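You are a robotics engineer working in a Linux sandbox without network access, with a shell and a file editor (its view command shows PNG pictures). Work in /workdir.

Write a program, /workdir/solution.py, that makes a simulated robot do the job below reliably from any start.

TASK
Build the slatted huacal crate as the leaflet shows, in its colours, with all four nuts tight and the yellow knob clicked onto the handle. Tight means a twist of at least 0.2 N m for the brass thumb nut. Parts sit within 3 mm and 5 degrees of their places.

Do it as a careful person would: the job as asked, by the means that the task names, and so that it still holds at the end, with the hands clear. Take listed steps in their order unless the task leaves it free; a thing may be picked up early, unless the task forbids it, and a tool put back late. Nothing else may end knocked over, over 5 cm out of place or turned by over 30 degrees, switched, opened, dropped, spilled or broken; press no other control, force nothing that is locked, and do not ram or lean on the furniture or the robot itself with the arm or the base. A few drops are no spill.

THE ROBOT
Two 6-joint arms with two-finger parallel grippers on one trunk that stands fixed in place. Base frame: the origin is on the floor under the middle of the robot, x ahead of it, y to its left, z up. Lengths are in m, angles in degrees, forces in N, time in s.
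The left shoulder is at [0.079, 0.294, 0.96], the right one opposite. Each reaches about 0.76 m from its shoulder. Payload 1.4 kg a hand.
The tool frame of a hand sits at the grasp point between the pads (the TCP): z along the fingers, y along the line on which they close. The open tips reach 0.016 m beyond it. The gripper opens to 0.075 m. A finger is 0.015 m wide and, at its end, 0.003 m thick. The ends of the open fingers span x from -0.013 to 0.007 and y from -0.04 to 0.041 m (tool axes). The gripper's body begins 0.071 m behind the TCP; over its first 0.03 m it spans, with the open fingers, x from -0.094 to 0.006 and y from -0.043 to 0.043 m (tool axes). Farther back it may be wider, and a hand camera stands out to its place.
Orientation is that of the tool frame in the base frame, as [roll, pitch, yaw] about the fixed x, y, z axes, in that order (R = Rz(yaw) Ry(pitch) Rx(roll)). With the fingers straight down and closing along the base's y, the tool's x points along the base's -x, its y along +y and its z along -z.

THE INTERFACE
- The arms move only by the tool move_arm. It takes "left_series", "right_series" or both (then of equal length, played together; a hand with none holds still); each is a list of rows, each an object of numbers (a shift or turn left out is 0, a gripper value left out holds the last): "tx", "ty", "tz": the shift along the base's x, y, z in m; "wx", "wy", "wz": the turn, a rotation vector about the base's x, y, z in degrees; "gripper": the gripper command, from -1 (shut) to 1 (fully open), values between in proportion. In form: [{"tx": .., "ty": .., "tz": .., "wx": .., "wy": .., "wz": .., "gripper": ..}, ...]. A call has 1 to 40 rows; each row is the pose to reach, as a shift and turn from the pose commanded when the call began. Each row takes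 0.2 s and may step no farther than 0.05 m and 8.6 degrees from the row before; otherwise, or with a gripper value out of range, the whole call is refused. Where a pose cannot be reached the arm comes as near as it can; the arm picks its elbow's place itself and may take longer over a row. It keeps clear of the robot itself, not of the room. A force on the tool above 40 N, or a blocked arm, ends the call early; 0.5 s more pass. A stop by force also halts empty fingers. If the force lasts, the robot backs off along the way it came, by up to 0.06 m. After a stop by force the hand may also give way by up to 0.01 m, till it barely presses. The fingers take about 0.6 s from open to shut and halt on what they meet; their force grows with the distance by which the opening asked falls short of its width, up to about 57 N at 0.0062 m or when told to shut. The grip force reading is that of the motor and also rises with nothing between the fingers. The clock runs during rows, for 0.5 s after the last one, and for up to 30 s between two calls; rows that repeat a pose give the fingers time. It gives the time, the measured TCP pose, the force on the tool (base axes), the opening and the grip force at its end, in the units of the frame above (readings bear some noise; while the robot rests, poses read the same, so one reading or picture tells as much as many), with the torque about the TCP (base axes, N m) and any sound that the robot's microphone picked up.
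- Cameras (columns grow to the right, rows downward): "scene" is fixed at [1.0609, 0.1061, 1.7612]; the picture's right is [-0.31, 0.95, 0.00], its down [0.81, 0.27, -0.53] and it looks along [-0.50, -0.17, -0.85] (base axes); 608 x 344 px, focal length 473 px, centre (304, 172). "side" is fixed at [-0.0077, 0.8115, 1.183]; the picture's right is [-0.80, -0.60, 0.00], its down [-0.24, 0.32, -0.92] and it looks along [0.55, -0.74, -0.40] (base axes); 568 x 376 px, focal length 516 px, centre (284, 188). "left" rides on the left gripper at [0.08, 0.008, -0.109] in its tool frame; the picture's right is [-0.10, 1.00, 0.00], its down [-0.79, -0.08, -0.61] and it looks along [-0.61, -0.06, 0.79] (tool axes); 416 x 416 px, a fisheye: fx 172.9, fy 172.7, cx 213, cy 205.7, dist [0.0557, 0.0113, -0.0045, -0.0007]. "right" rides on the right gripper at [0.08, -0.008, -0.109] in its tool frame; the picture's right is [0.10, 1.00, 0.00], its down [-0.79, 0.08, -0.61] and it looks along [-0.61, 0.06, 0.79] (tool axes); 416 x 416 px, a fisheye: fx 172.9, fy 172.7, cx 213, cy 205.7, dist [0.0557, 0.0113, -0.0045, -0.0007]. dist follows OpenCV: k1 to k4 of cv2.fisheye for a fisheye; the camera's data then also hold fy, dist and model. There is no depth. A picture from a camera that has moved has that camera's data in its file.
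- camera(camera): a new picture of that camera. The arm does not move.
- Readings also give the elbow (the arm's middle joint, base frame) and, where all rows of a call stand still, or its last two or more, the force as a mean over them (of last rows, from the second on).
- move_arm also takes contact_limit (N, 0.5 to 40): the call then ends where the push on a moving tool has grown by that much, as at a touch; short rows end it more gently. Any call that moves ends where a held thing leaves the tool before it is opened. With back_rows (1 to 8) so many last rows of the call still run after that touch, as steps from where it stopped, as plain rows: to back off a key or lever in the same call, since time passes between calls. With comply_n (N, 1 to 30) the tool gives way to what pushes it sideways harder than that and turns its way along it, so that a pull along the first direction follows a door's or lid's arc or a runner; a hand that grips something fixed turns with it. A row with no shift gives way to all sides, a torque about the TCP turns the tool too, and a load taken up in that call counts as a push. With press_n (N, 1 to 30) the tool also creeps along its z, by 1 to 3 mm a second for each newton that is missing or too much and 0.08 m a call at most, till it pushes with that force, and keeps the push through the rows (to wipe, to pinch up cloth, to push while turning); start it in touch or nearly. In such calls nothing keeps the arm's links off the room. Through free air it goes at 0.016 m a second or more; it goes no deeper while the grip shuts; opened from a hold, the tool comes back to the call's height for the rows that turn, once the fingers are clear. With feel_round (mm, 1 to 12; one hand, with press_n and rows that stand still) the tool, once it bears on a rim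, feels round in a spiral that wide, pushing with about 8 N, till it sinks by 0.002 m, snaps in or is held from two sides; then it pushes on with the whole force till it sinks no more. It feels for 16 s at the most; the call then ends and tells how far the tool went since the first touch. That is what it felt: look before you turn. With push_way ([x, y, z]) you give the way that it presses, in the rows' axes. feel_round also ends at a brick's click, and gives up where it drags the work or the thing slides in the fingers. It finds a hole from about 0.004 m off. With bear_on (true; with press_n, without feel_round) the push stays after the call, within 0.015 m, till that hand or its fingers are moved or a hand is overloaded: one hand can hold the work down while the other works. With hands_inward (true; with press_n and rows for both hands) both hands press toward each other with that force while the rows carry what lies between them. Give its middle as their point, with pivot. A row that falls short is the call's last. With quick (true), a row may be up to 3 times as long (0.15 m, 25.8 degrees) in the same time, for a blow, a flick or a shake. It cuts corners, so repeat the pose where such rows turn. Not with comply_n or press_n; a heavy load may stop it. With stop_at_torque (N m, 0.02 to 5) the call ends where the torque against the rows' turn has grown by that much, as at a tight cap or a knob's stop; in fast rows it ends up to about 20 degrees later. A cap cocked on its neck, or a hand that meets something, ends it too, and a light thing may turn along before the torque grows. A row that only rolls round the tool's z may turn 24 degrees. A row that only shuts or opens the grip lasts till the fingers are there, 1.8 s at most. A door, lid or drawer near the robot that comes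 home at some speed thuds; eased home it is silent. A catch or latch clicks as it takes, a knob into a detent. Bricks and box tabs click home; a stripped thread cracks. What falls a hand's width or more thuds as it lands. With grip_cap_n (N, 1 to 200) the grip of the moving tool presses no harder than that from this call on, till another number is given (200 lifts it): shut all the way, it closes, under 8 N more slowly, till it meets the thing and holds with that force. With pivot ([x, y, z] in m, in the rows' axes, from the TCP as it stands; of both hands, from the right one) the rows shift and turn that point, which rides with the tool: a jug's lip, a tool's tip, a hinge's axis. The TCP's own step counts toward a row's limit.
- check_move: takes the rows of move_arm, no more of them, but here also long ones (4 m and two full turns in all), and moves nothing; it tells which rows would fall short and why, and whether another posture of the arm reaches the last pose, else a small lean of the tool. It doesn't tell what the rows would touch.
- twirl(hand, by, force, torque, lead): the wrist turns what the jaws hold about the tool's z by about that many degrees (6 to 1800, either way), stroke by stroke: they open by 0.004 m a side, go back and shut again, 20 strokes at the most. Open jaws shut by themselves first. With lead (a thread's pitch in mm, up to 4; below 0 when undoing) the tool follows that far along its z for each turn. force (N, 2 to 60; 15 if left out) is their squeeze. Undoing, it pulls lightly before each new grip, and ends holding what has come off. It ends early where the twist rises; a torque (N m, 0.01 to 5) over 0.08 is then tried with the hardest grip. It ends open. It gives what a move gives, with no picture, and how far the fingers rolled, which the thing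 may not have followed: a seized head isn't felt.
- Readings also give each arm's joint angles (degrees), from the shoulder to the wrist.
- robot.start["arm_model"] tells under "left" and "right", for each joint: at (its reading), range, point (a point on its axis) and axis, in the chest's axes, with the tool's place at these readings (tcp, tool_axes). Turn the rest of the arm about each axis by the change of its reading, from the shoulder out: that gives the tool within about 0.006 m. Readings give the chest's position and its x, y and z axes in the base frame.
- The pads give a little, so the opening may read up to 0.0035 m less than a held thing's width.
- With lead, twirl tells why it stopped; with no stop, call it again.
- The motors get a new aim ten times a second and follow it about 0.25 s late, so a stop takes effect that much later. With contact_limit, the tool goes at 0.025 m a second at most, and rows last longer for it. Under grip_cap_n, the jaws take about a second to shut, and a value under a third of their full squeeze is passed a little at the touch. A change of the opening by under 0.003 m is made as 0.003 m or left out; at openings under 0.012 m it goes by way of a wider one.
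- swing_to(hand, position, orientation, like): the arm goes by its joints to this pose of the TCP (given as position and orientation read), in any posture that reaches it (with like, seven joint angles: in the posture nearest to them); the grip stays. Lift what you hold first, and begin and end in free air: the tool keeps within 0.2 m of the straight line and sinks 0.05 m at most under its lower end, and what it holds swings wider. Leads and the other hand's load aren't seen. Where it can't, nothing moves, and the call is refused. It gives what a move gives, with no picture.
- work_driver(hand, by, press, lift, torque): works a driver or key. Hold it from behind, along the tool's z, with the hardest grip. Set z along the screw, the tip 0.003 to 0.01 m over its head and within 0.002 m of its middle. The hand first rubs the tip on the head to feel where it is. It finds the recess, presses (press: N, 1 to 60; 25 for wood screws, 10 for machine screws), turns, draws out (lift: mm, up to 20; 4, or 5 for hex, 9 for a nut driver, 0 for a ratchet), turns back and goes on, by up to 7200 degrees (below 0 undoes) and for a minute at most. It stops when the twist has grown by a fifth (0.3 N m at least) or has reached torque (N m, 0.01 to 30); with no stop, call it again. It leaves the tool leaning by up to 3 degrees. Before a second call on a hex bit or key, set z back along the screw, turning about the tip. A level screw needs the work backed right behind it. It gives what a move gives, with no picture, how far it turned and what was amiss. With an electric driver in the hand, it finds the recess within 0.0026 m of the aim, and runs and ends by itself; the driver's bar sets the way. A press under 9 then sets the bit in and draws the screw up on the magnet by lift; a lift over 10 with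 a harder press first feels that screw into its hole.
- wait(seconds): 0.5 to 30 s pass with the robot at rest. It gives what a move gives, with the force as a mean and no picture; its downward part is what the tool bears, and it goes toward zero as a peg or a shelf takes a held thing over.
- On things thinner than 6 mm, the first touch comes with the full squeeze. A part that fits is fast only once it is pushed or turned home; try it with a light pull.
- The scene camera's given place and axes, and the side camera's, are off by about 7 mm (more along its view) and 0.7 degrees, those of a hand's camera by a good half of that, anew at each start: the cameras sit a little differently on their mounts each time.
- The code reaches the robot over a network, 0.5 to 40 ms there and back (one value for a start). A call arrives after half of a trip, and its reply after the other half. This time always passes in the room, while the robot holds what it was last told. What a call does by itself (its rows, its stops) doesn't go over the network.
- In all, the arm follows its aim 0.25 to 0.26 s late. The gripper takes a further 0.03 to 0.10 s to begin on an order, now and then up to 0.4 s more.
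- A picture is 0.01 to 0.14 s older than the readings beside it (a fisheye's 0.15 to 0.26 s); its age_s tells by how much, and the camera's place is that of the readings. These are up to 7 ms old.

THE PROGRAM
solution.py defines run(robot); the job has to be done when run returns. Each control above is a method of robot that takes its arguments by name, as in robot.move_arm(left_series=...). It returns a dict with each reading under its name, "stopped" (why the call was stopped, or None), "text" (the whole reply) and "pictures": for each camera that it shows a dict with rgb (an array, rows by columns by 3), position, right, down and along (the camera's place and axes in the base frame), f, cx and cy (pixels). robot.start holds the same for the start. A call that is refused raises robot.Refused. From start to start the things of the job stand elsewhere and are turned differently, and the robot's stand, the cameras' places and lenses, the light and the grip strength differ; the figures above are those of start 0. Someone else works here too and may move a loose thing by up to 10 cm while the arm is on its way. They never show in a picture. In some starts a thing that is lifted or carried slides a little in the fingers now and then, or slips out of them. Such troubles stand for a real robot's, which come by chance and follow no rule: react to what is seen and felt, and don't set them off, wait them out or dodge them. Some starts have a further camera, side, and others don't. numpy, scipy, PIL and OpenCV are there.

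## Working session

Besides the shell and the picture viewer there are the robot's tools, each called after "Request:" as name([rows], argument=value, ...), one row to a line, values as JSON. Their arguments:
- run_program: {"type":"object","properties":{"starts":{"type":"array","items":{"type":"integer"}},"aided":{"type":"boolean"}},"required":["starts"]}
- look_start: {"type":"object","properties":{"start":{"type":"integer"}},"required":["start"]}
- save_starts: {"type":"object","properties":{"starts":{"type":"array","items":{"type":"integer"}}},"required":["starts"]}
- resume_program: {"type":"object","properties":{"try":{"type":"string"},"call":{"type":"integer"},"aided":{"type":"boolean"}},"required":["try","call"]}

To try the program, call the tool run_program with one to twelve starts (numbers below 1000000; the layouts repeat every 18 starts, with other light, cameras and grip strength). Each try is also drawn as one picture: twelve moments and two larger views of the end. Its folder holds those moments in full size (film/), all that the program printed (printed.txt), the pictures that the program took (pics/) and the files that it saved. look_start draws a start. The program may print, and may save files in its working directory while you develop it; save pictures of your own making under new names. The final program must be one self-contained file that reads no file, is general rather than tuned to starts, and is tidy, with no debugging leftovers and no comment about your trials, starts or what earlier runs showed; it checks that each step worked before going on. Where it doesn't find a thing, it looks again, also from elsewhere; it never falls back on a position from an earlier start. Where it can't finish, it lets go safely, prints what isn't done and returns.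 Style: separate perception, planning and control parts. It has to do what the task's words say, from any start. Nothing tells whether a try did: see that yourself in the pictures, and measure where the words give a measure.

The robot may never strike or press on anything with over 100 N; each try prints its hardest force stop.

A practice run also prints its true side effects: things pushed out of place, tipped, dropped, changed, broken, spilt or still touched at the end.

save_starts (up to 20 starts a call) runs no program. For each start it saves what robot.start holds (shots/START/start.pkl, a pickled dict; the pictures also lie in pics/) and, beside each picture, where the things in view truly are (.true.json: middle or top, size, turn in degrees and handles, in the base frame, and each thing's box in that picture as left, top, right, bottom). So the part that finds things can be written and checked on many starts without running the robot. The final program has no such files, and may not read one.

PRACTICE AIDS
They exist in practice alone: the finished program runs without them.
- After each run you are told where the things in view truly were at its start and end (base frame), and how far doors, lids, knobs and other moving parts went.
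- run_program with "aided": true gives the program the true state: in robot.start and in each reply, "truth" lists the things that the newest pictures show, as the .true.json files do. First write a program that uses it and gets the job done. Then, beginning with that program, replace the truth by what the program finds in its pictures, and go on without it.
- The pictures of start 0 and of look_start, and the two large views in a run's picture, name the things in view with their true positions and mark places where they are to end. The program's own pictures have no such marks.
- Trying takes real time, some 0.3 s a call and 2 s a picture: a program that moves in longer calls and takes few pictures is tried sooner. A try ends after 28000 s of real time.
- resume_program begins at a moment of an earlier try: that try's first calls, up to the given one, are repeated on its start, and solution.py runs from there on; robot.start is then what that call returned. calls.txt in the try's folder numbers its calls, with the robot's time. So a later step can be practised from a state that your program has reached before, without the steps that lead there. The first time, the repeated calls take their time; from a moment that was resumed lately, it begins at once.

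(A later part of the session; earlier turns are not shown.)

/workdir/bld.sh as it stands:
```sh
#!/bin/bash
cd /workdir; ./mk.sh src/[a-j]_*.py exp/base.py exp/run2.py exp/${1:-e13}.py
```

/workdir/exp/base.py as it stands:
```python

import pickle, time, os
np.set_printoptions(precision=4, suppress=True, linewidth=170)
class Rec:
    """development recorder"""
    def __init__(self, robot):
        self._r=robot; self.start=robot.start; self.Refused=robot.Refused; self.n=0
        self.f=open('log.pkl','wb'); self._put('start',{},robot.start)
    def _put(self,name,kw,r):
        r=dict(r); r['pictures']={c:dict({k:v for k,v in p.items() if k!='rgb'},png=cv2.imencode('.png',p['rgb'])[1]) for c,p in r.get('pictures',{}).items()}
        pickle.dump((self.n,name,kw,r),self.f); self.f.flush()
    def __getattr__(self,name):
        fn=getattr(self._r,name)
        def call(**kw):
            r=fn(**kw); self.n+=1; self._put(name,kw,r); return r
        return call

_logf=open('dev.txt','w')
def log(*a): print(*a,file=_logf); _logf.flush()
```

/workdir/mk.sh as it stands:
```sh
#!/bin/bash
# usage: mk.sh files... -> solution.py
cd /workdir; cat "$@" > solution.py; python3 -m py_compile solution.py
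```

```bash
cd /workdir && cat src/j_job.py
```

```text
# --------------------------------------------------------------------------------------
# The job
# --------------------------------------------------------------------------------------

MOST_STEPS, MOST_SETBACKS = 150, 9
HANDLE_SHIFT = np.array([0.01, 0.012, -0.035])


def take_shots(hands, poses):
    shots = []
    for hand in hands:
        for spec in poses:
            T = mirrored(hand, *spec)
            hand.follow([*hand.model.swing(hand.tool, T, 0.04), T], opening=0)
            shots.append(Shot(hand))
    return shots


def map_shots(hands, shots):
    """Calibrate both arms by the survey shots; returns the parts that they show."""
    rough = [(shot, slats) for shot in shots for slats in [rough_slats(shot.view)] if slats]
    Calibration(hands, [shot for shot, _ in rough]).by_edges([slats for _, slats in rough], (7, 6, 4, 3, 2, 1.5))
    calibration = Calibration(hands, shots)
    for shot, T in zip(shots, calibration.cameras(calibration.errors)):
        shot.view.pose = T
        shot.found = find(shot.view, KIT)
    for gate in (0, 0.02, 0.01):
        calibration.by_pairs(gate)
    bodies = [body.may_slide(0.01, 0.05) for body in merge_findings(shots)]
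    calibration.by_edges([[b for b in bodies if norm(b.position - shot.view.pose[:3, 3]) < 0.5] for shot in shots],
                         (6, 4, 3, 2, 1.5))
    return bodies


def survey(hands):
    """Look over the table from above, and from more places if the floor doesn't show."""
    shots = []
    for poses in (SURVEY, SECOND_SURVEY + (PARK,)):
        shots += take_shots(hands, poses)
        bodies = map_shots(hands, shots)
        if any(body.kind == 'floor' for body in bodies):
            return Scene(bodies, *table_maps([shot.view for shot in shots], bodies))
    return None


def area_of(states, outline, margin):
    area = np.zeros(MAP_SIZE, np.uint8)
    for points in placed(np.asarray(states), outline):
        cv2.fillConvexPoly(area, cv2.convexHull(np.column_stack(cells(points)[::-1]).astype(np.int32)), 1)
    return cv2.dilate(area, disc(margin)) > 0


class Job:
    """Decides on the next step from what is known to be done."""

    def __init__(self, hands, scene):
        self.hands, self.scene, self.worker = hands, scene, Worker(hands, scene)
        near_edge = MAP_CORNER[0] + MAP_CELL * scene.table[:, cells((0, 0))[1]].argmax()
        self.station = np.array([max(0.37, near_edge + 0.08), 0.035, math.pi / 2])
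        self.tight, self.rest_home, self.setbacks = set(), None, 0

    def usual_takers(self, body):
        grasps = GRASPS[body.kind]
        if body.kind == 'rod':
            return [(hand, grasps.poses[g], grasps.widths[g])
                    for _, hand, g, _ in self.rod_options(pose_of(self.station))]
        return [(hand, grasps.poses[g], grasps.widths[g]) for hand in self.hands for g in np.argsort(grasps.costs)[:4]]

    def shift(self, body, wanted, reserved, later=None):
        """Move a part to a better spot, the rod together with its rest, or set a fallen one up; False if there is no way to."""
        if body.unsure:
            self.worker.inspect(body)
            return True
        if body.tipped:
            if self.set_up(body, reserved):
                return True
            wanted = righting_takers(self.hands, body)
        for rest in [rest for rest in self.scene.of_kind('rest') if lies_on(body, rest)]:
            body, wanted = rest, [(hand, inv(rest.pose) @ body.pose @ T, width) for hand, T, width in wanted]
        if body.kind == 'rest' and self.rest_home is None:
            self.rest_home = body.pose.copy()
        relay = plan_relay(self.scene, self.hands, body, wanted, reserved, later)
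        if relay:
            hand, grasp, spot = relay
            self.worker.pick(hand, body, grasp)
            self.worker.put(hand, pose(spot[:3, 3], (spot @ grasps_of(body).poses[grasp] @ hand.hold)[:3, :3]))
            return True
        drag = plan_finger_drag(self.scene, self.hands, body) if body.kind in LAYERS and not body.tipped else None
        if drag:
            self.worker.drag(drag[0], body, *drag[1:])
        return bool(drag)

    def set_up(self, body, reserved):
        """Turn a fallen part by a quarter toward upright; False if no hand can do that where it lies."""
        righting = plan_righting(self.scene, self.hands, body, reserved)
        if righting:
            hand, body.pose, grasp, goal = righting
            self.worker.pick(hand, body, grasp)
            self.worker.put(hand, goal)
        return bool(righting)

    def put_down(self, hand):
        """Put what a hand holds on the nearest free spot."""
        load = [body for body, _ in hand.load]
        reserved = area_of([state_of(self.scene.crate.pose), self.station], DECK_OUTLINE, 0.02)
        spots = free_spots(self.scene, load[0], load, reserved)
        spots[:, 2, 3] += max(0.0, 0.002 - apply(inv(hand.hold), TIP_CORNERS)[:, 2].min())
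        poses = spots @ inv(hand.hold)
        costs = reach_costs(hand.model, poses) + 5 * norm(poses[:, :3, 3] - hand.tool[:3, 3], axis=1)
        best = np.argsort(costs)[:300]
        costs = costs[best] + grasp_costs(hand.model, Room(self.scene, load), poses[best],
                                          np.full(len(best), hand.opening + 0.002))
        if not np.isfinite(costs).any():
            raise Setback('there is no room to put a part down')
        self.worker.put(hand, spots[best[costs.argmin()]])

    def bring_floor(self):
        """Clear one part out of the floor's way, or pull the floor nearer to its station. False once it is there."""
        scene, state = self.scene, state_of(self.scene.crate.pose)
        pull, passed = None, [state]
        if station_miss(state, self.station) > 1:
            for strokes in plan_floor_strokes(scene, self.hands, self.station)[:40]:
                pull = plan_post_pull(scene, self.hands, *strokes[0])
                if pull:
                    passed = np.vstack([states for _, _, states in strokes])
                    break
            else:
                raise Setback('the floor is out of reach')
        around = area_of([self.station], DECK_OUTLINE, 0.02)
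        in_the_way = around | area_of(passed, DECK_OUTLINE, 0.003)
        reserved = area_of(np.vstack([passed, np.linspace(state, self.station, 8)]), DECK_OUTLINE, 0.045)
        later = later_room(scene, pose_of(self.station))
        blockers = [b for b in scene.loose if in_the_way[cells(apply(b.pose, b.shape.edges[:, :3]))].any()
                    or not pull and b.kind != 'rest' and norm(b.position[:2] - self.station[:2]) < 0.22
                    and boxed_in(self.hands, later, b)]
        blockers = [next((rod for rod in scene.of_kind('rod') if lies_on(rod, b)), b) for b in blockers]
        for body in sorted(dict.fromkeys(blockers), key=lambda b: (b.kind != 'rod', b.position[0])):
            if self.shift(body, self.usual_takers(body), reserved, later):
                return True
            log('  cannot shift', body.kind)  # dev
        if pull:
            self.worker.pull_floor(*pull, np.r_[strokes[0][1], 0], strokes[0][2][-1])
        return bool(pull)

    def square_crate(self):
        """Slide the crate back if it has strayed from its station, most exactly for the handle. False if it stays."""
        crate, handle_next = self.scene.crate, len(self.tight) == len(POSTS)
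        station = self.station + handle_next * HANDLE_SHIFT
        slack = 1.2 if self.setbacks > 2 else 3 if not handle_next else 2 if crate.place_of('rod') else 1.2
        if crate.place_of('knob') or station_miss(state_of(crate.pose), station) < slack:
            return False
        slide = plan_crate_slide(self.scene, self.hands, station)
        if slide:
            self.worker.move_crate(*slide)
        return bool(slide)

    def fetch(self, kind, options):
        """Pick up a part for the cheapest of the options (cost, hand, grasp, place) and return hand and place.

        Where none can be had so, bring one nearer and return None."""
        scene, grasps = self.scene, GRASPS[kind]
        for hand in [hand for hand in self.hands if hand.load]:
            fitting = [o for o in options if hand.load[0][0].kind == kind and o[1] is hand and o[2] == hand.grasp]
            if fitting and (self.setbacks % 3 or kind == 'rod'):
                return hand, min(fitting, key=lambda o: o[0])[3]
            return self.put_down(hand)
        if not scene.of_kind(kind):
            self.worker.look_round(kind)
        bodies = scene.of_kind(kind)
        if not bodies or not options:
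            raise Setback(f'there is no {kind} part to be had')
        upright = [body for body in bodies if not (body.tipped or body.unsure)]
        costs = {(hand, body): pick_costs(hand, scene, body) for hand in self.hands for body in upright}
        picks = [(cost + costs[hand, body][g], hand, body, g, place) for cost, hand, g, place in options
                 for body in upright]
        cost, *pick = min(picks, key=lambda p: p[0], default=[np.inf])
        if np.isfinite(cost):
            self.worker.pick(*pick[:3])
            return pick[0], pick[3]
        best = sorted(options, key=lambda o: o[0] + grasps.costs[o[2]])
        wanted = [(h, grasps.poses[g], grasps.widths[g]) for hand in self.hands
                  for _, h, g, _ in [o for o in best if o[1] is hand][:6]]
        reserved = area_of([state_of(scene.crate.pose)], DECK_OUTLINE, 0.02)
        for body in sorted(bodies, key=lambda b: min(hand.model.distance(b.position) for hand in self.hands)):
            if self.shift(body, wanted, reserved):
                return None
        raise Setback(f'no {kind} part is within reach')

    def add_slat(self, kind, places):
        crate, grasps = self.scene.crate, GRASPS[kind]
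        room = Room(self.scene, [body for hand in self.hands for body, _ in hand.load])
        options = [(lowest_release(hand.model, room, crate.pose @ place, grasps.poses[g], grasps.widths[g])[1],
                    hand, g, place)
                   for hand in self.hands for place in places for g in np.flatnonzero(grasps.costs < 0.8)]
        taken = self.fetch(kind, [option for option in options if np.isfinite(option[0])])
        if taken:
            self.worker.thread(*taken)

    def add_nut(self, seats):
        crate, grasps, options = self.scene.crate, GRASPS['nut'], []
        for hand, seat, (first, lean) in itertools.product(self.hands, seats, enumerate(LEANS)):
            stroke = len(plan_stroke(hand.model, crate, seat, grasps.poses[first])) if 18 <= lean <= 39 else 0
            if stroke >= 22:
                options += [(20 / stroke, hand, g, seat) for g in range(first, len(grasps.costs), len(LEANS))]
        taken = self.fetch('nut', options)
        if taken:
            self.worker.start_nut(*taken)

    def turner(self, seat):
        """The hand that best turns the nut at this seat, as a rule the one at that end of the crate."""
        crate = self.scene.crate
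        strokes = {hand: len(plan_stroke(hand.model, crate, seat, NUT_GRIP)) for hand in self.hands}
        end = np.sign(seat[0, 3] * crate.pose[1, 0])
        able = [hand for hand in self.hands if strokes[hand] >= 12]
        if not able:
            raise Setback('a nut is out of reach')
        return max(able, key=lambda hand: strokes[hand] + 15 * end * hand.model.sign)

    def run_nut_down(self, seat):
        self.worker.run_down(self.turner(seat), seat)

    def tighten_nuts(self, numbers):
        hand = self.turner(NUT_SEATS[numbers[0]])
        helper = self.worker.other(hand)
        self.worker.hold_crate(helper)
        for number in [n for n in numbers if self.turner(NUT_SEATS[n]) is hand]:
            if self.worker.tighten(hand, NUT_SEATS[number], helper):
                self.tight.add(number)
            else:
                self.scene.crate.take_off(NUT_SEATS[number], 0.01)
                self.scene.crate.add('nut', STARTED_NUTS[number])
        self.worker.release_crate(helper)

    def rod_options(self, crate_pose):
        """The hand leans so far that its camera sees the rod's tip between the fingers."""
        grasps = GRASPS['rod']
        options = [(sliding_cost(hand.model, crate_pose @ seat, 'rod', inv(T), ROD_L + 0.01), hand, g, seat)
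                   for hand in self.hands for seat in ROD_SEATS for g, T in enumerate(grasps.poses)
                   if LEANS[g] > 30 and (crate_pose @ seat)[1, 0] * hand.model.sign < 0]
        return [option for option in options if np.isfinite(option[0])]

    def add_rod(self):
        taken = self.fetch('rod', self.rod_options(self.scene.crate.pose))
        if taken:
            self.worker.insert_rod(*taken)

    def add_knob(self, rod_seat):
        crate, grasps = self.scene.crate, GRASPS['knob']
        hand = next(hand for hand in self.hands if (crate.pose @ rod_seat)[1, 0] * hand.model.sign > 0)
        options = [(sliding_cost(hand.model, crate.pose @ rod_seat @ KNOB_SEAT, 'knob', round_hold(T), SPIGOT + 0.03),
                    hand, g, rod_seat)
                   for g, T in enumerate(grasps.poses) if round_hold(T)[2, 0] < -0.3]
        taken = self.fetch('knob', [option for option in options if np.isfinite(option[0])])
        if taken:
            self.worker.click_on(*taken)

    def rest_is_home(self):
        return self.rest_home is None or any(norm(difference(rest.pose,
                                                             self.rest_home) * np.repeat([1, 0.1], 3)) < 0.025
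                                             for rest in self.scene.of_kind('rest'))

    def return_rest(self):
        """The rod's rest goes back to where it stood; the crate makes room for it first."""
        scene, grasps, home = self.scene, GRASPS['rest'], self.rest_home
        place, outline = [state_of(home)], rim(REST_L / 2, REST_W / 2)
        if area_of(place, outline, 0.035)[cells(apply(scene.crate.pose, DECK_OUTLINE))].any():
            return self.worker.move_crate(*plan_crate_move(scene, self.hands, area_of(place, outline, 0.055)))
        room = Room(scene, scene.of_kind('rest'))
        options = [(cost, hand, g, home) for hand in self.hands
                   for g, cost in enumerate(grasp_costs(hand.model, room, home @ grasps.poses, grasps.widths))
                   if np.isfinite(cost)]
        taken = self.fetch('rest', options)
        if taken:
            self.worker.put(*taken)

    def tasks(self):
        """What is left to do, in the leaflet's order: a name and an action that brings it a step further."""
        crate = self.scene.crate
        for layer, kind in enumerate(LAYERS):
            places = crate.free(slat_places(layer))
            if places:
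                yield f'layer {layer + 1} of the slats', functools.partial(self.add_slat, kind,
                                                                           places + [T @ HALF_TURN for T in places])
        for seat, started in zip(NUT_SEATS, STARTED_NUTS):
            if not crate.free([started]):
                yield 'running a nut down', functools.partial(self.run_nut_down, seat)
        if crate.free(NUT_SEATS):
            yield 'setting the nuts on', functools.partial(self.add_nut, crate.free(NUT_SEATS))
        if len(self.tight) < len(POSTS):
            yield 'tightening the nuts', functools.partial(self.tighten_nuts,
                                                           sorted(set(range(len(POSTS))) - self.tight))
        if not crate.place_of('rod'):
            yield 'the handle rod', self.add_rod
        if not crate.place_of('knob'):
            yield 'the knob', lambda: self.add_knob(crate.place_of('rod')[0])
        if not self.rest_is_home():
            yield "putting the rod's rest back", self.return_rest

    def step(self):
        """Do the next thing that the job needs. False when nothing is left."""
        crate = self.scene.crate
        if crate.unsure:
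            self.worker.inspect(crate)
            return True
        if self.square_crate() if crate.parts else not any(hand.load for hand in self.hands) and self.bring_floor():
            return True
        for _, action in self.tasks():
            action()
            return True
        return False

    def work(self, refusal):
        """Go on step by step till all is done, or till setbacks leave no hope of getting further."""
        for _ in range(MOST_STEPS):
            before = len(self.scene.crate.parts), len(self.tight)
            try:
                if not self.step():
                    return
            except (Setback, refusal) as setback:
                print(f'Setback: {setback}')
                log('SETBACK', self.hands[0].robot.n, setback)  # dev
                self.setbacks += 1
                for hand in self.worker.away if self.setbacks > 1 else []:
                    hand.model.troubles.append(hand.errand)
                for hand in sorted(self.hands, key=lambda hand: not hand.load):
                    with contextlib.suppress(Setback, refusal):
                        self.worker.back_off(hand)
            if (len(self.scene.crate.parts), len(self.tight)) > before:
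                self.setbacks = 0
                for hand in self.hands:
                    hand.model.troubles.clear()
            if self.setbacks >= MOST_SETBACKS:
                return

    def finish(self, refusal):
        """Put down what is still held, and take the hands clear."""
        for hand in sorted(self.hands, key=lambda hand: not hand.load):
            with contextlib.suppress(Setback, refusal):
                if hand.load:
                    self.put_down(hand)
            with contextlib.suppress(Setback, refusal):
                if hand.load:
                    self.worker.let_go(hand)
                    self.worker.withdraw(hand)
                self.worker.park(hand)


def run(robot):
    hands = [Hand(robot, side) for side in ('left', 'right')]
    scene = survey(hands)
    if scene is None:
        print("Nothing is done: the crate's floor was not found.")
        return
    job = Job(hands, scene)
    try:
        job.work(robot.Refused)
    except Exception as error:
        log(traceback.format_exc())  # dev
        print(f'Stopped by an error: {error!r}')
    job.finish(robot.Refused)
    left = list(dict.fromkeys(name for name, _ in job.tasks()))
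    print(f"Not done: {', '.join(left)}." if left else 'The crate is built.')
```

```bash
cd /workdir && ./bld.sh && tail -30 solution.py && wc solution.py && rm -rf src_034 && cp -r src src_034 && df -h . | tail -1
```

```text
    sc = Scene([Body(k, T) for k, T in d['bodies']], un(d['table']), un(d['clutter']))
    for k, T in d['parts']: sc.crate.add(k, T)
    for side, s in zip(('left', 'right'), d['hands']):
        h = Hand.__new__(Hand); h.robot, h.side, h.model = robot, side, ArmModel(side)
        h.model.set_errors(s['errors']); h.model.drift = s['drift']; h.lag, h.mount, h.aim, h.reading = s['lag'], s['mount'], s['aim'], s['reading']
        h.load = [(sc.bodies[i], T) for i, T in s['load']]; h.grasp = s.get('grasp'); h.shut = s.get('shut', bool(h.load)); hands.append(h)
    job = Job(hands, sc); job.worker.away = [h for h in hands if h.side in d['away']]
    vars(job).update(d['extra'])
    return job
_run, _step = run, Job.step
def step(job):
    robot = job.hands[0].robot
    dump_state(job, robot); log('== step call', robot.n, 'cpu', round(time.process_time()), 't', max(h.reading['time_s'] for h in job.hands))
    Job.last = job
    if robot.n > MAXCALLS: return False
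    return _step(job)
Job.step = step
def run(robot):
    robot = Rec(robot)
    try:
        if robot.start['time_s'] > 1:
            robot.n = RESUME[1]; job = load_state(robot, '/workdir/runs/%s/state_%d.pkl' % RESUME)
            job.work(robot.Refused); job.finish(robot.Refused); print('left:', [name for name, _ in job.tasks()][:1])
        else:
            _run(robot)
    except Exception:
        log(traceback.format_exc()); print(traceback.format_exc()[-400:])
    job = Job.last; dump_state(job, robot); log('== end call', robot.n); print('calls', robot.n)
    robot.camera(camera='scene')
MOST_SETBACKS=6; MAXCALLS=2400; RESUME=None
  3112  18533 155829 solution.py
/dev/vda        252G  7.0G   75G   9% /
```

Request:
run_program(starts=[90,91,92,93,94,95,96,97,98,99,100,101])

```text
start 90: the program ran to its end; ended at 2374 s after 1518 calls; force stops 1, the hardest at 40 N; side effects: none; picture: runs/034_start90/film.png
truly, at the start (base frame, m): huacal floor middle [0.626, -0.023, 0.803], turned 158.0 degrees; short slat middle [0.557, -0.194, 0.747], turned -10.0 degrees; short slat middle [0.665, -0.288, 0.747], turned 3.0 degrees; red slat middle [0.585, 0.278, 0.747], turned 2.0 degrees; red slat middle [0.565, 0.115, 0.747], turned 0.0 degrees; short slat middle [0.679, -0.33, 0.747], turned 180.0 degrees; short slat middle [0.6, -0.374, 0.747], turned 0.0 degrees; white slat middle [0.579, 0.165, 0.747], turned 3.0 degrees; white slat middle [0.55, 0.325, 0.747], turned -1.0 degrees; short slat middle [0.423, -0.298, 0.747], turned 178.0 degrees; short slat middle [0.523, -0.511, 0.747], turned 34.0 degrees; green slat middle [0.562, 0.407, 0.747], turned 3.0 degrees; green slat middle [0.565, 0.221, 0.747], turned 0.0 degrees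; blue handle end middle [0.374, -0.446, 0.773], turned -76.0 degrees; blue handle end middle [0.595, -0.601, 0.773], turned 1.0 degrees; wooden handle rod middle [0.413, -0.071, 0.758], turned 168.0 degrees
truly, at the end (base frame, m): huacal floor middle [0.387, 0.175, 0.803], turned 87.0 degrees; short slat middle [0.392, 0.269, 0.763], turned -2.0 degrees; short slat middle [0.382, 0.08, 0.819], turned -3.0 degrees; red slat middle [0.449, 0.171, 0.777], turned -93.0 degrees; red slat middle [0.326, 0.178, 0.777], turned -93.0 degrees; short slat middle [0.392, 0.27, 0.819], turned 177.0 degrees; short slat middle [0.393, 0.27, 0.791], turned -3.0 degrees; white slat middle [0.45, 0.171, 0.805], turned -93.0 degrees; white slat middle [0.325, 0.177, 0.805], turned -93.0 degrees; short slat middle [0.383, 0.08, 0.763], turned 177.0 degrees; short slat middle [0.382, 0.08, 0.791], turned -3.0 degrees; green slat middle [0.449, 0.171, 0.833], turned -93.0 degrees; green slat middle [0.326, 0.178, 0.833], turned -93.0 degrees; blue handle end middle [0.383, 0.08, 0.873], turned -3.0 degrees; blue handle end middle [0.392, 0.269, 0.873], turned -3.0 degrees; wooden handle rod middle [0.387, 0.172, 0.889], turned -3.0 degrees
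Setback: the right arm was stopped: stopped in row 3 (right hand): the held thing left the tool; the commanded pose is now the measured one
Setback: the right arm was stopped: stopped in row 3 (right hand): the force on the tool passed its limit at 40 N (the readings are from after the stop); the commanded pose is now the measured one
The crate is built.
calls 1517

start 91: the program ran to its end; ended at 2274 s after 1462 calls; force stops 0; side effects: none; picture: runs/034_start91/film.png
truly, at the start (base frame, m): huacal floor middle [0.43, -0.036, 0.803], turned -88.0 degrees; short slat middle [0.547, -0.049, 0.747], turned 89.0 degrees; short slat middle [0.527, -0.292, 0.747], turned -6.0 degrees; red slat middle [0.596, 0.294, 0.747], turned -1.0 degrees; red slat middle [0.511, 0.118, 0.747], turned -179.0 degrees; short slat middle [0.515, -0.205, 0.747], turned -24.0 degrees; short slat middle [0.558, -0.47, 0.747], turned 23.0 degrees; white slat middle [0.241, -0.002, 0.747], turned 87.0 degrees; white slat middle [0.346, 0.318, 0.747], turned 7.0 degrees; short slat middle [0.303, -0.457, 0.747], turned -104.0 degrees; short slat middle [0.542, -0.593, 0.747], turned 32.0 degrees; green slat middle [0.515, 0.412, 0.747], turned 4.0 degrees; green slat middle [0.413, 0.236, 0.747], turned -1.0 degrees; blue handle end middle [0.276, -0.273, 0.773], turned 146.0 degrees; blue handle end middle [0.381, -0.306, 0.773], turned -83.0 degrees; wooden handle rod middle [0.309, -0.051, 0.758], turned -180.0 degrees
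truly, at the end (base frame, m): huacal floor middle [0.384, 0.186, 0.803], turned -93.0 degrees; short slat middle [0.378, 0.092, 0.819], turned -4.0 degrees; short slat middle [0.39, 0.281, 0.763], turned -3.0 degrees; red slat middle [0.323, 0.19, 0.777], turned -94.0 degrees; red slat middle [0.446, 0.182, 0.777], turned 87.0 degrees; short slat middle [0.378, 0.092, 0.791], turned -3.0 degrees; short slat middle [0.391, 0.281, 0.791], turned -3.0 degrees; white slat middle [0.323, 0.189, 0.805], turned 86.0 degrees; white slat middle [0.446, 0.182, 0.805], turned -94.0 degrees; short slat middle [0.378, 0.091, 0.763], turned -4.0 degrees; short slat middle [0.39, 0.281, 0.819], turned -4.0 degrees; green slat middle [0.446, 0.182, 0.833], turned -93.0 degrees; green slat middle [0.322, 0.189, 0.833], turned -94.0 degrees; blue handle end middle [0.39, 0.28, 0.873], turned 177.0 degrees; blue handle end middle [0.379, 0.092, 0.873], turned -3.0 degrees; wooden handle rod middle [0.384, 0.184, 0.889], turned 177.0 degrees
Setback: the red part is not where it was
Setback: the right arm was stopped: stopped in row 4 (right hand): the held thing left the tool; the commanded pose is now the measured one
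Setback: the left arm was stopped: out of reach
The crate is built.
calls 1461

start 92: the program ran to its end; ended at 2831 s after 1842 calls; force stops 0; side effects: none; picture: runs/034_start92/film.png
truly, at the start (base frame, m): huacal floor middle [0.482, -0.116, 0.803], turned -91.0 degrees; short slat middle [0.32, -0.347, 0.747], turned 114.0 degrees; short slat middle [0.651, -0.305, 0.747], turned 12.0 degrees; red slat middle [0.495, 0.195, 0.747], turned 9.0 degrees; red slat middle [0.577, 0.044, 0.747], turned 175.0 degrees; short slat middle [0.563, -0.402, 0.747], turned 155.0 degrees; short slat middle [0.484, -0.619, 0.747], turned 96.0 degrees; white slat middle [0.546, 0.126, 0.747], turned -7.0 degrees; white slat middle [0.529, 0.252, 0.747], turned 2.0 degrees; short slat middle [0.635, -0.617, 0.747], turned -176.0 degrees; short slat middle [0.65, -0.493, 0.747], turned -170.0 degrees; green slat middle [0.571, 0.331, 0.747], turned -19.0 degrees; green slat middle [0.293, 0.158, 0.747], turned 92.0 degrees; blue handle end middle [0.339, -0.476, 0.773], turned 170.0 degrees; blue handle end middle [0.432, -0.331, 0.773], turned -84.0 degrees; wooden handle rod middle [0.362, -0.116, 0.758], turned 175.0 degrees
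truly, at the end (base frame, m): huacal floor middle [0.386, 0.123, 0.803], turned -92.0 degrees; short slat middle [0.381, 0.028, 0.763], turned 177.0 degrees; short slat middle [0.39, 0.218, 0.791], turned -3.0 degrees; red slat middle [0.448, 0.12, 0.777], turned -93.0 degrees; red slat middle [0.324, 0.125, 0.777], turned 88.0 degrees; short slat middle [0.39, 0.217, 0.763], turned 178.0 degrees; short slat middle [0.381, 0.029, 0.791], turned 178.0 degrees; white slat middle [0.324, 0.125, 0.805], turned -92.0 degrees; white slat middle [0.448, 0.12, 0.805], turned -92.0 degrees; short slat middle [0.391, 0.218, 0.819], turned 177.0 degrees; short slat middle [0.381, 0.028, 0.819], turned 178.0 degrees; green slat middle [0.448, 0.119, 0.833], turned -92.0 degrees; green slat middle [0.324, 0.125, 0.833], turned 87.0 degrees; blue handle end middle [0.381, 0.028, 0.873], turned 177.0 degrees; blue handle end middle [0.39, 0.218, 0.873], turned -2.0 degrees; wooden handle rod middle [0.386, 0.12, 0.889], turned 178.0 degrees
Setback: the short part is not where it was
Setback: a nut would not go on its post
Setback: the floor part is not where it was
The crate is built.
calls 1841

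start 93: the program ran to its end; ended at 2475 s after 1574 calls; force stops 0; side effects: none; picture: runs/034_start93/film.png
truly, at the start (base frame, m): huacal floor middle [0.47, 0.098, 0.803], turned -93.0 degrees; short slat middle [0.606, 0.126, 0.747], turned -80.0 degrees; short slat middle [0.563, -0.045, 0.747], turned 177.0 degrees; red slat middle [0.536, 0.447, 0.747], turned -15.0 degrees; red slat middle [0.619, 0.3, 0.747], turned 7.0 degrees; short slat middle [0.501, -0.11, 0.747], turned 166.0 degrees; short slat middle [0.524, -0.175, 0.747], turned -7.0 degrees; white slat middle [0.246, 0.254, 0.747], turned 82.0 degrees; white slat middle [0.565, 0.625, 0.747], turned -13.0 degrees; short slat middle [0.479, -0.226, 0.747], turned 0.0 degrees; short slat middle [0.503, -0.387, 0.747], turned -123.0 degrees; green slat middle [0.478, 0.537, 0.747], turned 1.0 degrees; green slat middle [0.472, 0.373, 0.747], turned 0.0 degrees; blue handle end middle [0.351, -0.366, 0.773], turned 31.0 degrees; blue handle end middle [0.311, -0.095, 0.773], turned -94.0 degrees; wooden handle rod middle [0.325, 0.178, 0.758], turned 174.0 degrees
truly, at the end (base frame, m): huacal floor middle [0.379, -0.071, 0.803], turned -92.0 degrees; short slat middle [0.383, 0.023, 0.791], turned -2.0 degrees; short slat middle [0.376, -0.165, 0.819], turned 178.0 degrees; red slat middle [0.318, -0.07, 0.777], turned -92.0 degrees; red slat middle [0.442, -0.073, 0.777], turned -92.0 degrees; short slat middle [0.383, 0.024, 0.819], turned 178.0 degrees; short slat middle [0.376, -0.166, 0.763], turned -2.0 degrees; white slat middle [0.318, -0.07, 0.805], turned 88.0 degrees; white slat middle [0.441, -0.072, 0.805], turned -92.0 degrees; short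 slat middle [0.376, -0.165, 0.791], turned -2.0 degrees; short slat middle [0.382, 0.024, 0.763], turned 178.0 degrees; green slat middle [0.441, -0.073, 0.833], turned -92.0 degrees; green slat middle [0.318, -0.07, 0.833], turned -92.0 degrees; blue handle end middle [0.376, -0.166, 0.873], turned 177.0 degrees; blue handle end middle [0.382, 0.025, 0.873], turned 178.0 degrees; wooden handle rod middle [0.379, -0.074, 0.889], turned 178.0 degrees
Setback: the short part is not where it was
Setback: the left arm was stopped: stopped in row 9 (left hand): the held thing left the tool; the commanded pose is now the measured one
The crate is built.
calls 1573

start 94: the program ran to its end; ended at 2448 s after 1557 calls; force stops 0; side effects: none; picture: runs/034_start94/film.png
truly, at the start (base frame, m): huacal floor middle [0.565, -0.076, 0.803], turned 87.0 degrees; short slat middle [0.524, -0.215, 0.747], turned 2.0 degrees; short slat middle [0.586, -0.303, 0.747], turned 19.0 degrees; red slat middle [0.492, 0.272, 0.747], turned 7.0 degrees; red slat middle [0.44, 0.178, 0.747], turned 1.0 degrees; short slat middle [0.387, -0.417, 0.747], turned -99.0 degrees; short slat middle [0.51, -0.435, 0.747], turned 147.0 degrees; white slat middle [0.672, 0.176, 0.747], turned -103.0 degrees; white slat middle [0.495, 0.335, 0.747], turned 5.0 degrees; short slat middle [0.718, -0.501, 0.747], turned 58.0 degrees; short slat middle [0.367, -0.57, 0.747], turned 47.0 degrees; green slat middle [0.538, 0.475, 0.747], turned -157.0 degrees; green slat middle [0.515, 0.221, 0.747], turned 0.0 degrees; blue handle end middle [0.306, -0.395, 0.773], turned 75.0 degrees; blue handle end middle [0.302, -0.218, 0.773], turned 104.0 degrees; wooden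 handle rod middle [0.38, -0.109, 0.758], turned -177.0 degrees
truly, at the end (base frame, m): huacal floor middle [0.389, 0.136, 0.803], turned 88.0 degrees; short slat middle [0.394, 0.231, 0.791], turned -3.0 degrees; short slat middle [0.385, 0.042, 0.819], turned -2.0 degrees; red slat middle [0.452, 0.133, 0.777], turned -92.0 degrees; red slat middle [0.328, 0.138, 0.777], turned -92.0 degrees; short slat middle [0.394, 0.231, 0.763], turned -3.0 degrees; short slat middle [0.386, 0.042, 0.763], turned 177.0 degrees; white slat middle [0.451, 0.134, 0.805], turned 88.0 degrees; white slat middle [0.328, 0.139, 0.805], turned -93.0 degrees; short slat middle [0.394, 0.232, 0.819], turned -3.0 degrees; short slat middle [0.385, 0.042, 0.791], turned 178.0 degrees; green slat middle [0.452, 0.133, 0.833], turned 88.0 degrees; green slat middle [0.328, 0.138, 0.833], turned -92.0 degrees; blue handle end middle [0.386, 0.042, 0.873], turned 178.0 degrees; blue handle end middle [0.394, 0.23, 0.873], turned 178.0 degrees; wooden handle rod middle [0.39, 0.134, 0.889], turned 178.0 degrees
The crate is built.
calls 1556

start 95: the program ran to its end; ended at 2401 s after 1552 calls; force stops 0; side effects: none; picture: runs/034_start95/film.png
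truly, at the start (base frame, m): huacal floor middle [0.507, -0.003, 0.803], turned -88.0 degrees; short slat middle [0.544, -0.148, 0.747], turned 3.0 degrees; short slat middle [0.524, -0.22, 0.747], turned 2.0 degrees; red slat middle [0.507, 0.352, 0.747], turned 8.0 degrees; red slat middle [0.502, 0.158, 0.747], turned 177.0 degrees; short slat middle [0.584, -0.315, 0.747], turned -19.0 degrees; short slat middle [0.587, -0.385, 0.747], turned 176.0 degrees; white slat middle [0.515, 0.221, 0.747], turned 5.0 degrees; white slat middle [0.298, 0.423, 0.747], turned 95.0 degrees; short slat middle [0.383, -0.469, 0.747], turned -67.0 degrees; short slat middle [0.551, -0.45, 0.747], turned 7.0 degrees; green slat middle [0.5, 0.443, 0.747], turned -5.0 degrees; green slat middle [0.51, 0.272, 0.747], turned 1.0 degrees; blue handle end middle [0.353, -0.309, 0.773], turned 160.0 degrees; blue handle end middle [0.295, -0.152, 0.773], turned -91.0 degrees; wooden handle rod middle [0.393, -0.006, 0.758], turned -180.0 degrees
truly, at the end (base frame, m): huacal floor middle [0.381, 0.232, 0.803], turned -92.0 degrees; short slat middle [0.377, 0.138, 0.791], turned -2.0 degrees; short slat middle [0.385, 0.327, 0.763], turned -2.0 degrees; red slat middle [0.319, 0.235, 0.777], turned -93.0 degrees; red slat middle [0.443, 0.229, 0.777], turned 88.0 degrees; short slat middle [0.377, 0.138, 0.819], turned -2.0 degrees; short slat middle [0.385, 0.327, 0.819], turned 178.0 degrees; white slat middle [0.32, 0.234, 0.805], turned -92.0 degrees; white slat middle [0.443, 0.229, 0.805], turned -92.0 degrees; short slat middle [0.377, 0.137, 0.763], turned -3.0 degrees; short slat middle [0.385, 0.327, 0.791], turned -2.0 degrees; green slat middle [0.32, 0.234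, 0.833], turned -92.0 degrees; green slat middle [0.443, 0.229, 0.833], turned -92.0 degrees; blue handle end middle [0.378, 0.138, 0.873], turned 178.0 degrees; blue handle end middle [0.384, 0.328, 0.873], turned 178.0 degrees; wooden handle rod middle [0.381, 0.23, 0.889], turned 178.0 degrees
Setback: the red part is not where it was
Setback: the red part is not where it was
Setback: the floor part is not where it was
The crate is built.
calls 1551

start 96: the program ran to its end; ended at 2551 s after 1659 calls; force stops 0; side effects: none; picture: runs/034_start96/film.png
truly, at the start (base frame, m): huacal floor middle [0.548, 0.122, 0.803], turned 180.0 degrees; short slat middle [0.578, -0.066, 0.747], turned 34.0 degrees; short slat middle [0.344, -0.321, 0.747], turned 90.0 degrees; red slat middle [0.444, 0.43, 0.747], turned -5.0 degrees; red slat middle [0.528, 0.25, 0.747], turned -12.0 degrees; short slat middle [0.655, -0.183, 0.747], turned -7.0 degrees; short slat middle [0.642, -0.254, 0.747], turned -5.0 degrees; white slat middle [0.569, 0.316, 0.747], turned 1.0 degrees; white slat middle [0.48, 0.485, 0.747], turned -3.0 degrees; short slat middle [0.474, -0.427, 0.747], turned 9.0 degrees; short slat middle [0.727, -0.368, 0.747], turned 0.0 degrees; green slat middle [0.662, 0.554, 0.747], turned 169.0 degrees; green slat middle [0.52, 0.372, 0.747], turned -4.0 degrees; blue handle end middle [0.367, -0.135, 0.773], turned -88.0 degrees; blue handle end middle [0.448, -0.046, 0.773], turned 74.0 degrees; wooden handle rod middle [0.36, 0.162, 0.758], turned -177.0 degrees
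truly, at the end (base frame, m): huacal floor middle [0.386, 0.405, 0.803], turned -92.0 degrees; short slat middle [0.383, 0.311, 0.791], turned -2.0 degrees; short slat middle [0.39, 0.501, 0.763], turned 178.0 degrees; red slat middle [0.448, 0.402, 0.777], turned -93.0 degrees; red slat middle [0.324, 0.407, 0.777], turned -92.0 degrees; short slat middle [0.381, 0.311, 0.819], turned -2.0 degrees; short slat middle [0.39, 0.5, 0.791], turned -2.0 degrees; white slat middle [0.448, 0.402, 0.805], turned -92.0 degrees; white slat middle [0.324, 0.407, 0.805], turned -92.0 degrees; short slat middle [0.382, 0.31, 0.763], turned -2.0 degrees; short slat middle [0.39, 0.5, 0.819], turned -3.0 degrees; green slat middle [0.448, 0.403, 0.833], turned 87.0 degrees; green slat middle [0.324, 0.407, 0.833], turned -92.0 degrees; blue handle end middle [0.382, 0.311, 0.873], turned -3.0 degrees; blue handle end middle [0.389, 0.5, 0.873], turned -2.0 degrees; wooden handle rod middle [0.386, 0.403, 0.889], turned 178.0 degrees
The crate is built.
calls 1658

start 97: the program ran to its end; ended at 2333 s after 1483 calls; force stops 0; side effects: none; picture: runs/034_start97/film.png
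truly, at the start (base frame, m): huacal floor middle [0.572, -0.05, 0.803], turned -148.0 degrees; short slat middle [0.631, -0.232, 0.747], turned 4.0 degrees; short slat middle [0.453, -0.219, 0.747], turned 171.0 degrees; red slat middle [0.573, 0.232, 0.747], turned -1.0 degrees; red slat middle [0.608, 0.115, 0.747], turned 4.0 degrees; short slat middle [0.532, -0.318, 0.747], turned -15.0 degrees; short slat middle [0.486, -0.577, 0.747], turned 7.0 degrees; white slat middle [0.398, 0.166, 0.747], turned -3.0 degrees; white slat middle [0.641, 0.326, 0.747], turned -6.0 degrees; short slat middle [0.584, -0.39, 0.747], turned -176.0 degrees; short slat middle [0.592, -0.47, 0.747], turned -18.0 degrees; green slat middle [0.368, 0.375, 0.747], turned 97.0 degrees; green slat middle [0.531, 0.48, 0.747], turned -27.0 degrees; blue handle end middle [0.335, -0.514, 0.773], turned 127.0 degrees; blue handle end middle [0.324, -0.338, 0.773], turned -98.0 degrees; wooden handle rod middle [0.359, -0.051, 0.758], turned -180.0 degrees
truly, at the end (base frame, m): huacal floor middle [0.376, 0.192, 0.803], turned -93.0 degrees; short slat middle [0.382, 0.287, 0.819], turned -3.0 degrees; short slat middle [0.371, 0.097, 0.763], turned 177.0 degrees; red slat middle [0.438, 0.188, 0.777], turned -94.0 degrees; red slat middle [0.315, 0.195, 0.777], turned -93.0 degrees; short slat middle [0.381, 0.287, 0.763], turned -3.0 degrees; short slat middle [0.372, 0.098, 0.791], turned -3.0 degrees; white slat middle [0.315, 0.195, 0.805], turned -93.0 degrees; white slat middle [0.438, 0.188, 0.805], turned -93.0 degrees; short slat middle [0.382, 0.287, 0.791], turned 177.0 degrees; short slat middle [0.371, 0.098, 0.819], turned -3.0 degrees; green slat middle [0.314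, 0.195, 0.833], turned -93.0 degrees; green slat middle [0.438, 0.188, 0.833], turned -93.0 degrees; blue handle end middle [0.382, 0.287, 0.873], turned 177.0 degrees; blue handle end middle [0.37, 0.098, 0.873], turned -3.0 degrees; wooden handle rod middle [0.376, 0.189, 0.889], turned 177.0 degrees
Setback: the floor part is not where it was
Setback: the floor part is not where it was
The crate is built.
calls 1482

start 98: the program ran to its end; ended at 2300 s after 1421 calls; force stops 0; side effects: none; picture: runs/034_start98/film.png
truly, at the start (base frame, m): huacal floor middle [0.53, -0.072, 0.803], turned -90.0 degrees; short slat middle [0.541, -0.222, 0.747], turned -4.0 degrees; short slat middle [0.566, -0.312, 0.747], turned -7.0 degrees; red slat middle [0.475, 0.467, 0.747], turned 10.0 degrees; red slat middle [0.551, 0.088, 0.747], turned 5.0 degrees; short slat middle [0.385, -0.3, 0.747], turned 20.0 degrees; short slat middle [0.562, -0.379, 0.747], turned 3.0 degrees; white slat middle [0.525, 0.169, 0.747], turned -7.0 degrees; white slat middle [0.55, 0.323, 0.747], turned 5.0 degrees; short slat middle [0.568, -0.426, 0.747], turned -4.0 degrees; short slat middle [0.613, -0.501, 0.747], turned -1.0 degrees; green slat middle [0.482, 0.403, 0.747], turned -3.0 degrees; green slat middle [0.531, 0.267, 0.747], turned 3.0 degrees; blue handle end middle [0.379, -0.527, 0.773], turned 19.0 degrees; blue handle end middle [0.37, -0.423, 0.773], turned -146.0 degrees; wooden handle rod middle [0.328, -0.041, 0.758], turned -163.0 degrees
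truly, at the end (base frame, m): huacal floor middle [0.366, 0.201, 0.803], turned -92.0 degrees; short slat middle [0.362, 0.105, 0.763], turned -2.0 degrees; short slat middle [0.362, 0.106, 0.791], turned -2.0 degrees; red slat middle [0.304, 0.204, 0.777], turned -92.0 degrees; red slat middle [0.427, 0.198, 0.777], turned -92.0 degrees; short slat middle [0.369, 0.296, 0.763], turned -2.0 degrees; short slat middle [0.369, 0.296, 0.791], turned -2.0 degrees; white slat middle [0.304, 0.202, 0.805], turned -92.0 degrees; white slat middle [0.427, 0.198, 0.805], turned -92.0 degrees; short slat middle [0.362, 0.107, 0.819], turned -2.0 degrees; short slat middle [0.369, 0.296, 0.819], turned -2.0 degrees; green slat middle [0.428, 0.198, 0.833], turned -92.0 degrees; green slat middle [0.304, 0.203, 0.833], turned -92.0 degrees; blue handle end middle [0.369, 0.296, 0.873], turned 178.0 degrees; blue handle end middle [0.363, 0.106, 0.873], turned 178.0 degrees; wooden handle rod middle [0.366, 0.198, 0.889], turned -2.0 degrees
Setback: a slat sticks at the threads
The crate is built.
calls 1420

start 99: the program ran to its end; ended at 2277 s after 1442 calls; force stops 0; side effects: none; picture: runs/034_start99/film.png
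truly, at the start (base frame, m): huacal floor middle [0.537, -0.002, 0.803], turned 43.0 degrees; short slat middle [0.549, -0.172, 0.747], turned -2.0 degrees; short slat middle [0.554, -0.23, 0.747], turned -2.0 degrees; red slat middle [0.584, 0.317, 0.747], turned 4.0 degrees; red slat middle [0.529, 0.166, 0.747], turned -3.0 degrees; short slat middle [0.557, -0.28, 0.747], turned -3.0 degrees; short slat middle [0.537, -0.329, 0.747], turned 5.0 degrees; white slat middle [0.515, 0.218, 0.747], turned 0.0 degrees; white slat middle [0.545, 0.419, 0.747], turned 5.0 degrees; short slat middle [0.659, -0.414, 0.747], turned -176.0 degrees; short slat middle [0.478, -0.403, 0.747], turned -15.0 degrees; green slat middle [0.572, 0.52, 0.747], turned 162.0 degrees; green slat middle [0.537, 0.265, 0.747], turned 2.0 degrees; blue handle end middle [0.413, -0.257, 0.773], turned -105.0 degrees; blue handle end middle [0.346, -0.216, 0.773], turned 98.0 degrees; wooden handle rod middle [0.356, 0.092, 0.758], turned -172.0 degrees
truly, at the end (base frame, m): huacal floor middle [0.375, -0.153, 0.803], turned 88.0 degrees; short slat middle [0.378, -0.058, 0.791], turned -2.0 degrees; short slat middle [0.371, -0.247, 0.819], turned -2.0 degrees; red slat middle [0.313, -0.152, 0.777], turned -92.0 degrees; red slat middle [0.437, -0.156, 0.777], turned -91.0 degrees; short slat middle [0.372, -0.248, 0.791], turned -2.0 degrees; short slat middle [0.378, -0.059, 0.763], turned -2.0 degrees; white slat middle [0.437, -0.156, 0.805], turned -92.0 degrees; white slat middle [0.313, -0.152, 0.805], turned -92.0 degrees; short slat middle [0.378, -0.058, 0.819], turned 178.0 degrees; short slat middle [0.371, -0.249, 0.763], turned -2.0 degrees; green slat middle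 [0.437, -0.155, 0.833], turned 88.0 degrees; green slat middle [0.313, -0.152, 0.833], turned -92.0 degrees; blue handle end middle [0.372, -0.247, 0.873], turned -2.0 degrees; blue handle end middle [0.378, -0.058, 0.873], turned 178.0 degrees; wooden handle rod middle [0.374, -0.157, 0.889], turned 178.0 degrees
The crate is built.
calls 1441

start 100: the program ran to its end; ended at 2689 s after 1724 calls; force stops 0; side effects: none; picture: runs/034_start100/film.png
truly, at the start (base frame, m): huacal floor middle [0.485, 0.043, 0.803], turned -172.0 degrees; short slat middle [0.537, -0.123, 0.747], turned -4.0 degrees; short slat middle [0.544, -0.169, 0.747], turned 2.0 degrees; red slat middle [0.268, 0.395, 0.747], turned -96.0 degrees; red slat middle [0.487, 0.208, 0.747], turned -7.0 degrees; short slat middle [0.522, -0.22, 0.747], turned 4.0 degrees; short slat middle [0.548, -0.297, 0.747], turned 173.0 degrees; white slat middle [0.426, 0.266, 0.747], turned -3.0 degrees; white slat middle [0.473, 0.409, 0.747], turned -8.0 degrees; short slat middle [0.301, -0.437, 0.747], turned 16.0 degrees; short slat middle [0.663, -0.382, 0.747], turned -3.0 degrees; green slat middle [0.478, 0.579, 0.747], turned 127.0 degrees; green slat middle [0.426, 0.328, 0.747], turned -7.0 degrees; blue handle end middle [0.342, -0.188, 0.773], turned 131.0 degrees; blue handle end middle [0.305, -0.319, 0.773], turned 148.0 degrees; wooden handle rod middle [0.311, 0.098, 0.758], turned -177.0 degrees
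truly, at the end (base frame, m): huacal floor middle [0.358, -0.143, 0.803], turned -91.0 degrees; short slat middle [0.356, -0.238, 0.819], turned -1.0 degrees; short slat middle [0.36, -0.048, 0.791], turned -1.0 degrees; red slat middle [0.42, -0.145, 0.777], turned 89.0 degrees; red slat middle [0.297, -0.143, 0.777], turned -91.0 degrees; short slat middle [0.356, -0.238, 0.763], turned -1.0 degrees; short slat middle [0.36, -0.048, 0.763], turned 180.0 degrees; white slat middle [0.421, -0.145, 0.805], turned -91.0 degrees; white slat middle [0.296, -0.143, 0.805], turned -91.0 degrees; short slat middle [0.356, -0.238, 0.791], turned -1.0 degrees; short slat middle [0.36, -0.048, 0.819], turned -1.0 degrees; green slat middle [0.419, -0.145, 0.833], turned 89.0 degrees; green slat middle [0.296, -0.143, 0.833], turned -91.0 degrees; blue handle end middle [0.356, -0.238, 0.873], turned 179.0 degrees; blue handle end middle [0.36, -0.048, 0.873], turned 179.0 degrees; wooden handle rod middle [0.357, -0.147, 0.889], turned 179.0 degrees
Setback: the nut part is not where it was
Setback: the floor part is not where it was
Setback: a nut is not where it should be
Setback: the nut part is not where it was
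The crate is built.
calls 1723

start 101: the program ran to its end; ended at 2298 s after 1474 calls; force stops 0; side effects: none; picture: runs/034_start101/film.png
truly, at the start (base frame, m): huacal floor middle [0.654, 0.134, 0.803], turned 93.0 degrees; short slat middle [0.68, -0.346, 0.747], turned 152.0 degrees; short slat middle [0.684, -0.113, 0.747], turned 7.0 degrees; red slat middle [0.412, 0.558, 0.747], turned 89.0 degrees; red slat middle [0.509, 0.179, 0.747], turned -106.0 degrees; short slat middle [0.6, -0.171, 0.747], turned 0.0 degrees; short slat middle [0.674, -0.237, 0.747], turned -7.0 degrees; white slat middle [0.565, 0.318, 0.747], turned 0.0 degrees; white slat middle [0.659, 0.471, 0.747], turned 5.0 degrees; short slat middle [0.511, -0.393, 0.747], turned 1.0 degrees; short slat middle [0.37, -0.192, 0.747], turned -95.0 degrees; green slat middle [0.565, 0.538, 0.747], turned 4.0 degrees; green slat middle [0.537, 0.375, 0.747], turned -1.0 degrees; blue handle end middle [0.47, -0.063, 0.773], turned -112.0 degrees; blue handle end middle [0.483, -0.229, 0.773], turned 80.0 degrees; wooden handle rod middle [0.379, 0.162, 0.758], turned 156.0 degrees
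truly, at the end (base frame, m): huacal floor middle [0.386, -0.075, 0.803], turned 90.0 degrees; short slat middle [0.385, -0.169, 0.819], turned 179.0 degrees; short slat middle [0.386, 0.02, 0.819], turned -1.0 degrees; red slat middle [0.325, -0.075, 0.777], turned -90.0 degrees; red slat middle [0.448, -0.074, 0.777], turned -91.0 degrees; short slat middle [0.384, -0.169, 0.791], turned 0.0 degrees; short slat middle [0.388, 0.02, 0.791], turned -1.0 degrees; white slat middle [0.324, -0.074, 0.805], turned -90.0 degrees; white slat middle [0.448, -0.076, 0.805], turned -91.0 degrees; short slat middle [0.385, -0.17, 0.763], turned 0.0 degrees; short slat middle [0.387, 0.021, 0.763], turned 179.0 degrees; green slat middle [0.448, -0.076, 0.833], turned -90.0 degrees; green slat middle [0.324, -0.075, 0.833], turned -90.0 degrees; blue handle end middle [0.386, 0.02, 0.873], turned -1.0 degrees; blue handle end middle [0.384, -0.169, 0.873], turned 179.0 degrees; wooden handle rod middle [0.385, -0.078, 0.889], turned 179.0 degrees
The crate is built.
calls 1473
```

```bash
cd /workdir && ls runs/034_start90 runs/034_start90/film; ls runs/034_start90/pics | tail -3; cat tmp/mont.py; ls tmp/*.py | tr '\n' ' '
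```

```text
runs/034_start90:
calls.txt
dev.txt
film
film.png
log.pkl
pics
printed.txt
solution.py
state_1067.pkl
state_1102.pkl
state_117.pkl
state_1200.pkl
state_1259.pkl
state_1324.pkl
state_133.pkl
state_1341.pkl
state_1406.pkl
state_1430.pkl
state_1472.pkl
state_148.pkl
state_1491.pkl
state_1515.pkl
state_1517.pkl
state_161.pkl
state_176.pkl
state_206.pkl
state_234.pkl
state_278.pkl
state_28.pkl
state_316.pkl
state_352.pkl
state_368.pkl
state_396.pkl
state_430.pkl
state_478.pkl
state_508.pkl
state_52.pkl
state_522.pkl
state_551.pkl
state_585.pkl
state_626.pkl
state_654.pkl
state_683.pkl
state_725.pkl
state_73.pkl
state_812.pkl
state_846.pkl
state_932.pkl
state_96.pkl
state_977.pkl

runs/034_start90/film:
00_0s.png
01_63s.png
02_141s.png
03_216s.png
04_339s.png
05_646s.png
06_799s.png
07_1098s.png
08_1356s.png
09_1668s.png
10_2279s.png
11_2374s.png
990_right.png
998_left.json
998_left.png
import sys,cv2,numpy as np
def mont(files,out,cols=3,s=1.5,box=None):
    ims=[]
    for f in files:
        im=cv2.imread(f) if isinstance(f,str) else f
        if box: im=im[box[1]:box[3],box[0]:box[2]]
        im=cv2.resize(im,None,fx=s,fy=s,interpolation=cv2.INTER_CUBIC)
        if isinstance(f,str): cv2.putText(im,f.split('/')[-1][:-4],(3,14),0,.5,(0,255,255),1)
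        ims.append(im)
    h=max(i.shape[0] for i in ims); w=max(i.shape[1] for i in ims)
    ims=[cv2.copyMakeBorder(i,0,h-i.shape[0],0,w-i.shape[1],0) for i in ims]
    while len(ims)%cols: ims.append(ims[0]*0)
    cv2.imwrite(out,np.vstack([np.hstack(ims[i:i+cols]) for i in range(0,len(ims),cols)]))
if __name__=='__main__':
    a=sys.argv; box=None
    if a[4].count(',')==3: box=[int(x) for x in a[4].split(',')]; a.pop(4)
    mont(a[4:],a[1],int(a[2]),float(a[3]),box)
tmp/b1.py tmp/b10.py tmp/b11.py tmp/b12.py tmp/b13.py tmp/b14.py tmp/b15.py tmp/b2.py tmp/b3.py tmp/b4.py tmp/b5.py tmp/b6.py tmp/b7.py tmp/b8.py tmp/b9.py tmp/ba0.py tmp/ba1.py tmp/bench.py tmp/c1.py tmp/c2.py tmp/c3.py tmp/c4.py tmp/c5.py tmp/c6.py tmp/c7.py tmp/calls.py tmp/cb.py tmp/ci.py tmp/ci2.py tmp/cl.py tmp/cs.py tmp/dev.py tmp/dr.py tmp/ed.py tmp/err.py tmp/f1.py tmp/f2.py tmp/fake.py tmp/h1.py tmp/h2.py tmp/heard.py tmp/jl.py tmp/k.py tmp/k2.py tmp/k3.py tmp/keys.py tmp/lay.py tmp/lg.py tmp/ls.py tmp/m1.py tmp/m2.py tmp/m3.py tmp/mem.py tmp/mock.py tmp/mock2.py tmp/mont.py tmp/n1.py tmp/n2.py tmp/n3.py tmp/n4.py tmp/p.py tmp/p1.py tmp/pics.py tmp/q1.py tmp/q2.py tmp/q3.py tmp/q4.py tmp/q5.py tmp/q6.py tmp/q7.py tmp/q8.py tmp/r1.py tmp/r2.py tmp/r3.py tmp/r4.py tmp/rect.py tmp/replay.py tmp/replay_m.py tmp/rt.py tmp/s1.py tmp/sv.py tmp/t1.py tmp/t10.py tmp/t2.py tmp/t3.py tmp/t4.py tmp/t5.py tmp/t6.py tmp/t7.py tmp/t8.py tmp/t9.py tmp/tab.py tmp/tr.py tmp/unused.py tmp/v1.py tmp/v2.py tmp/v3.py tmp/v4.py tmp/v5.py tmp/vA.py tmp/w1.py tmp/w2.py tmp/w3.py tmp/wrap.py tmp/z2.py tmp/zoom.py 
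```

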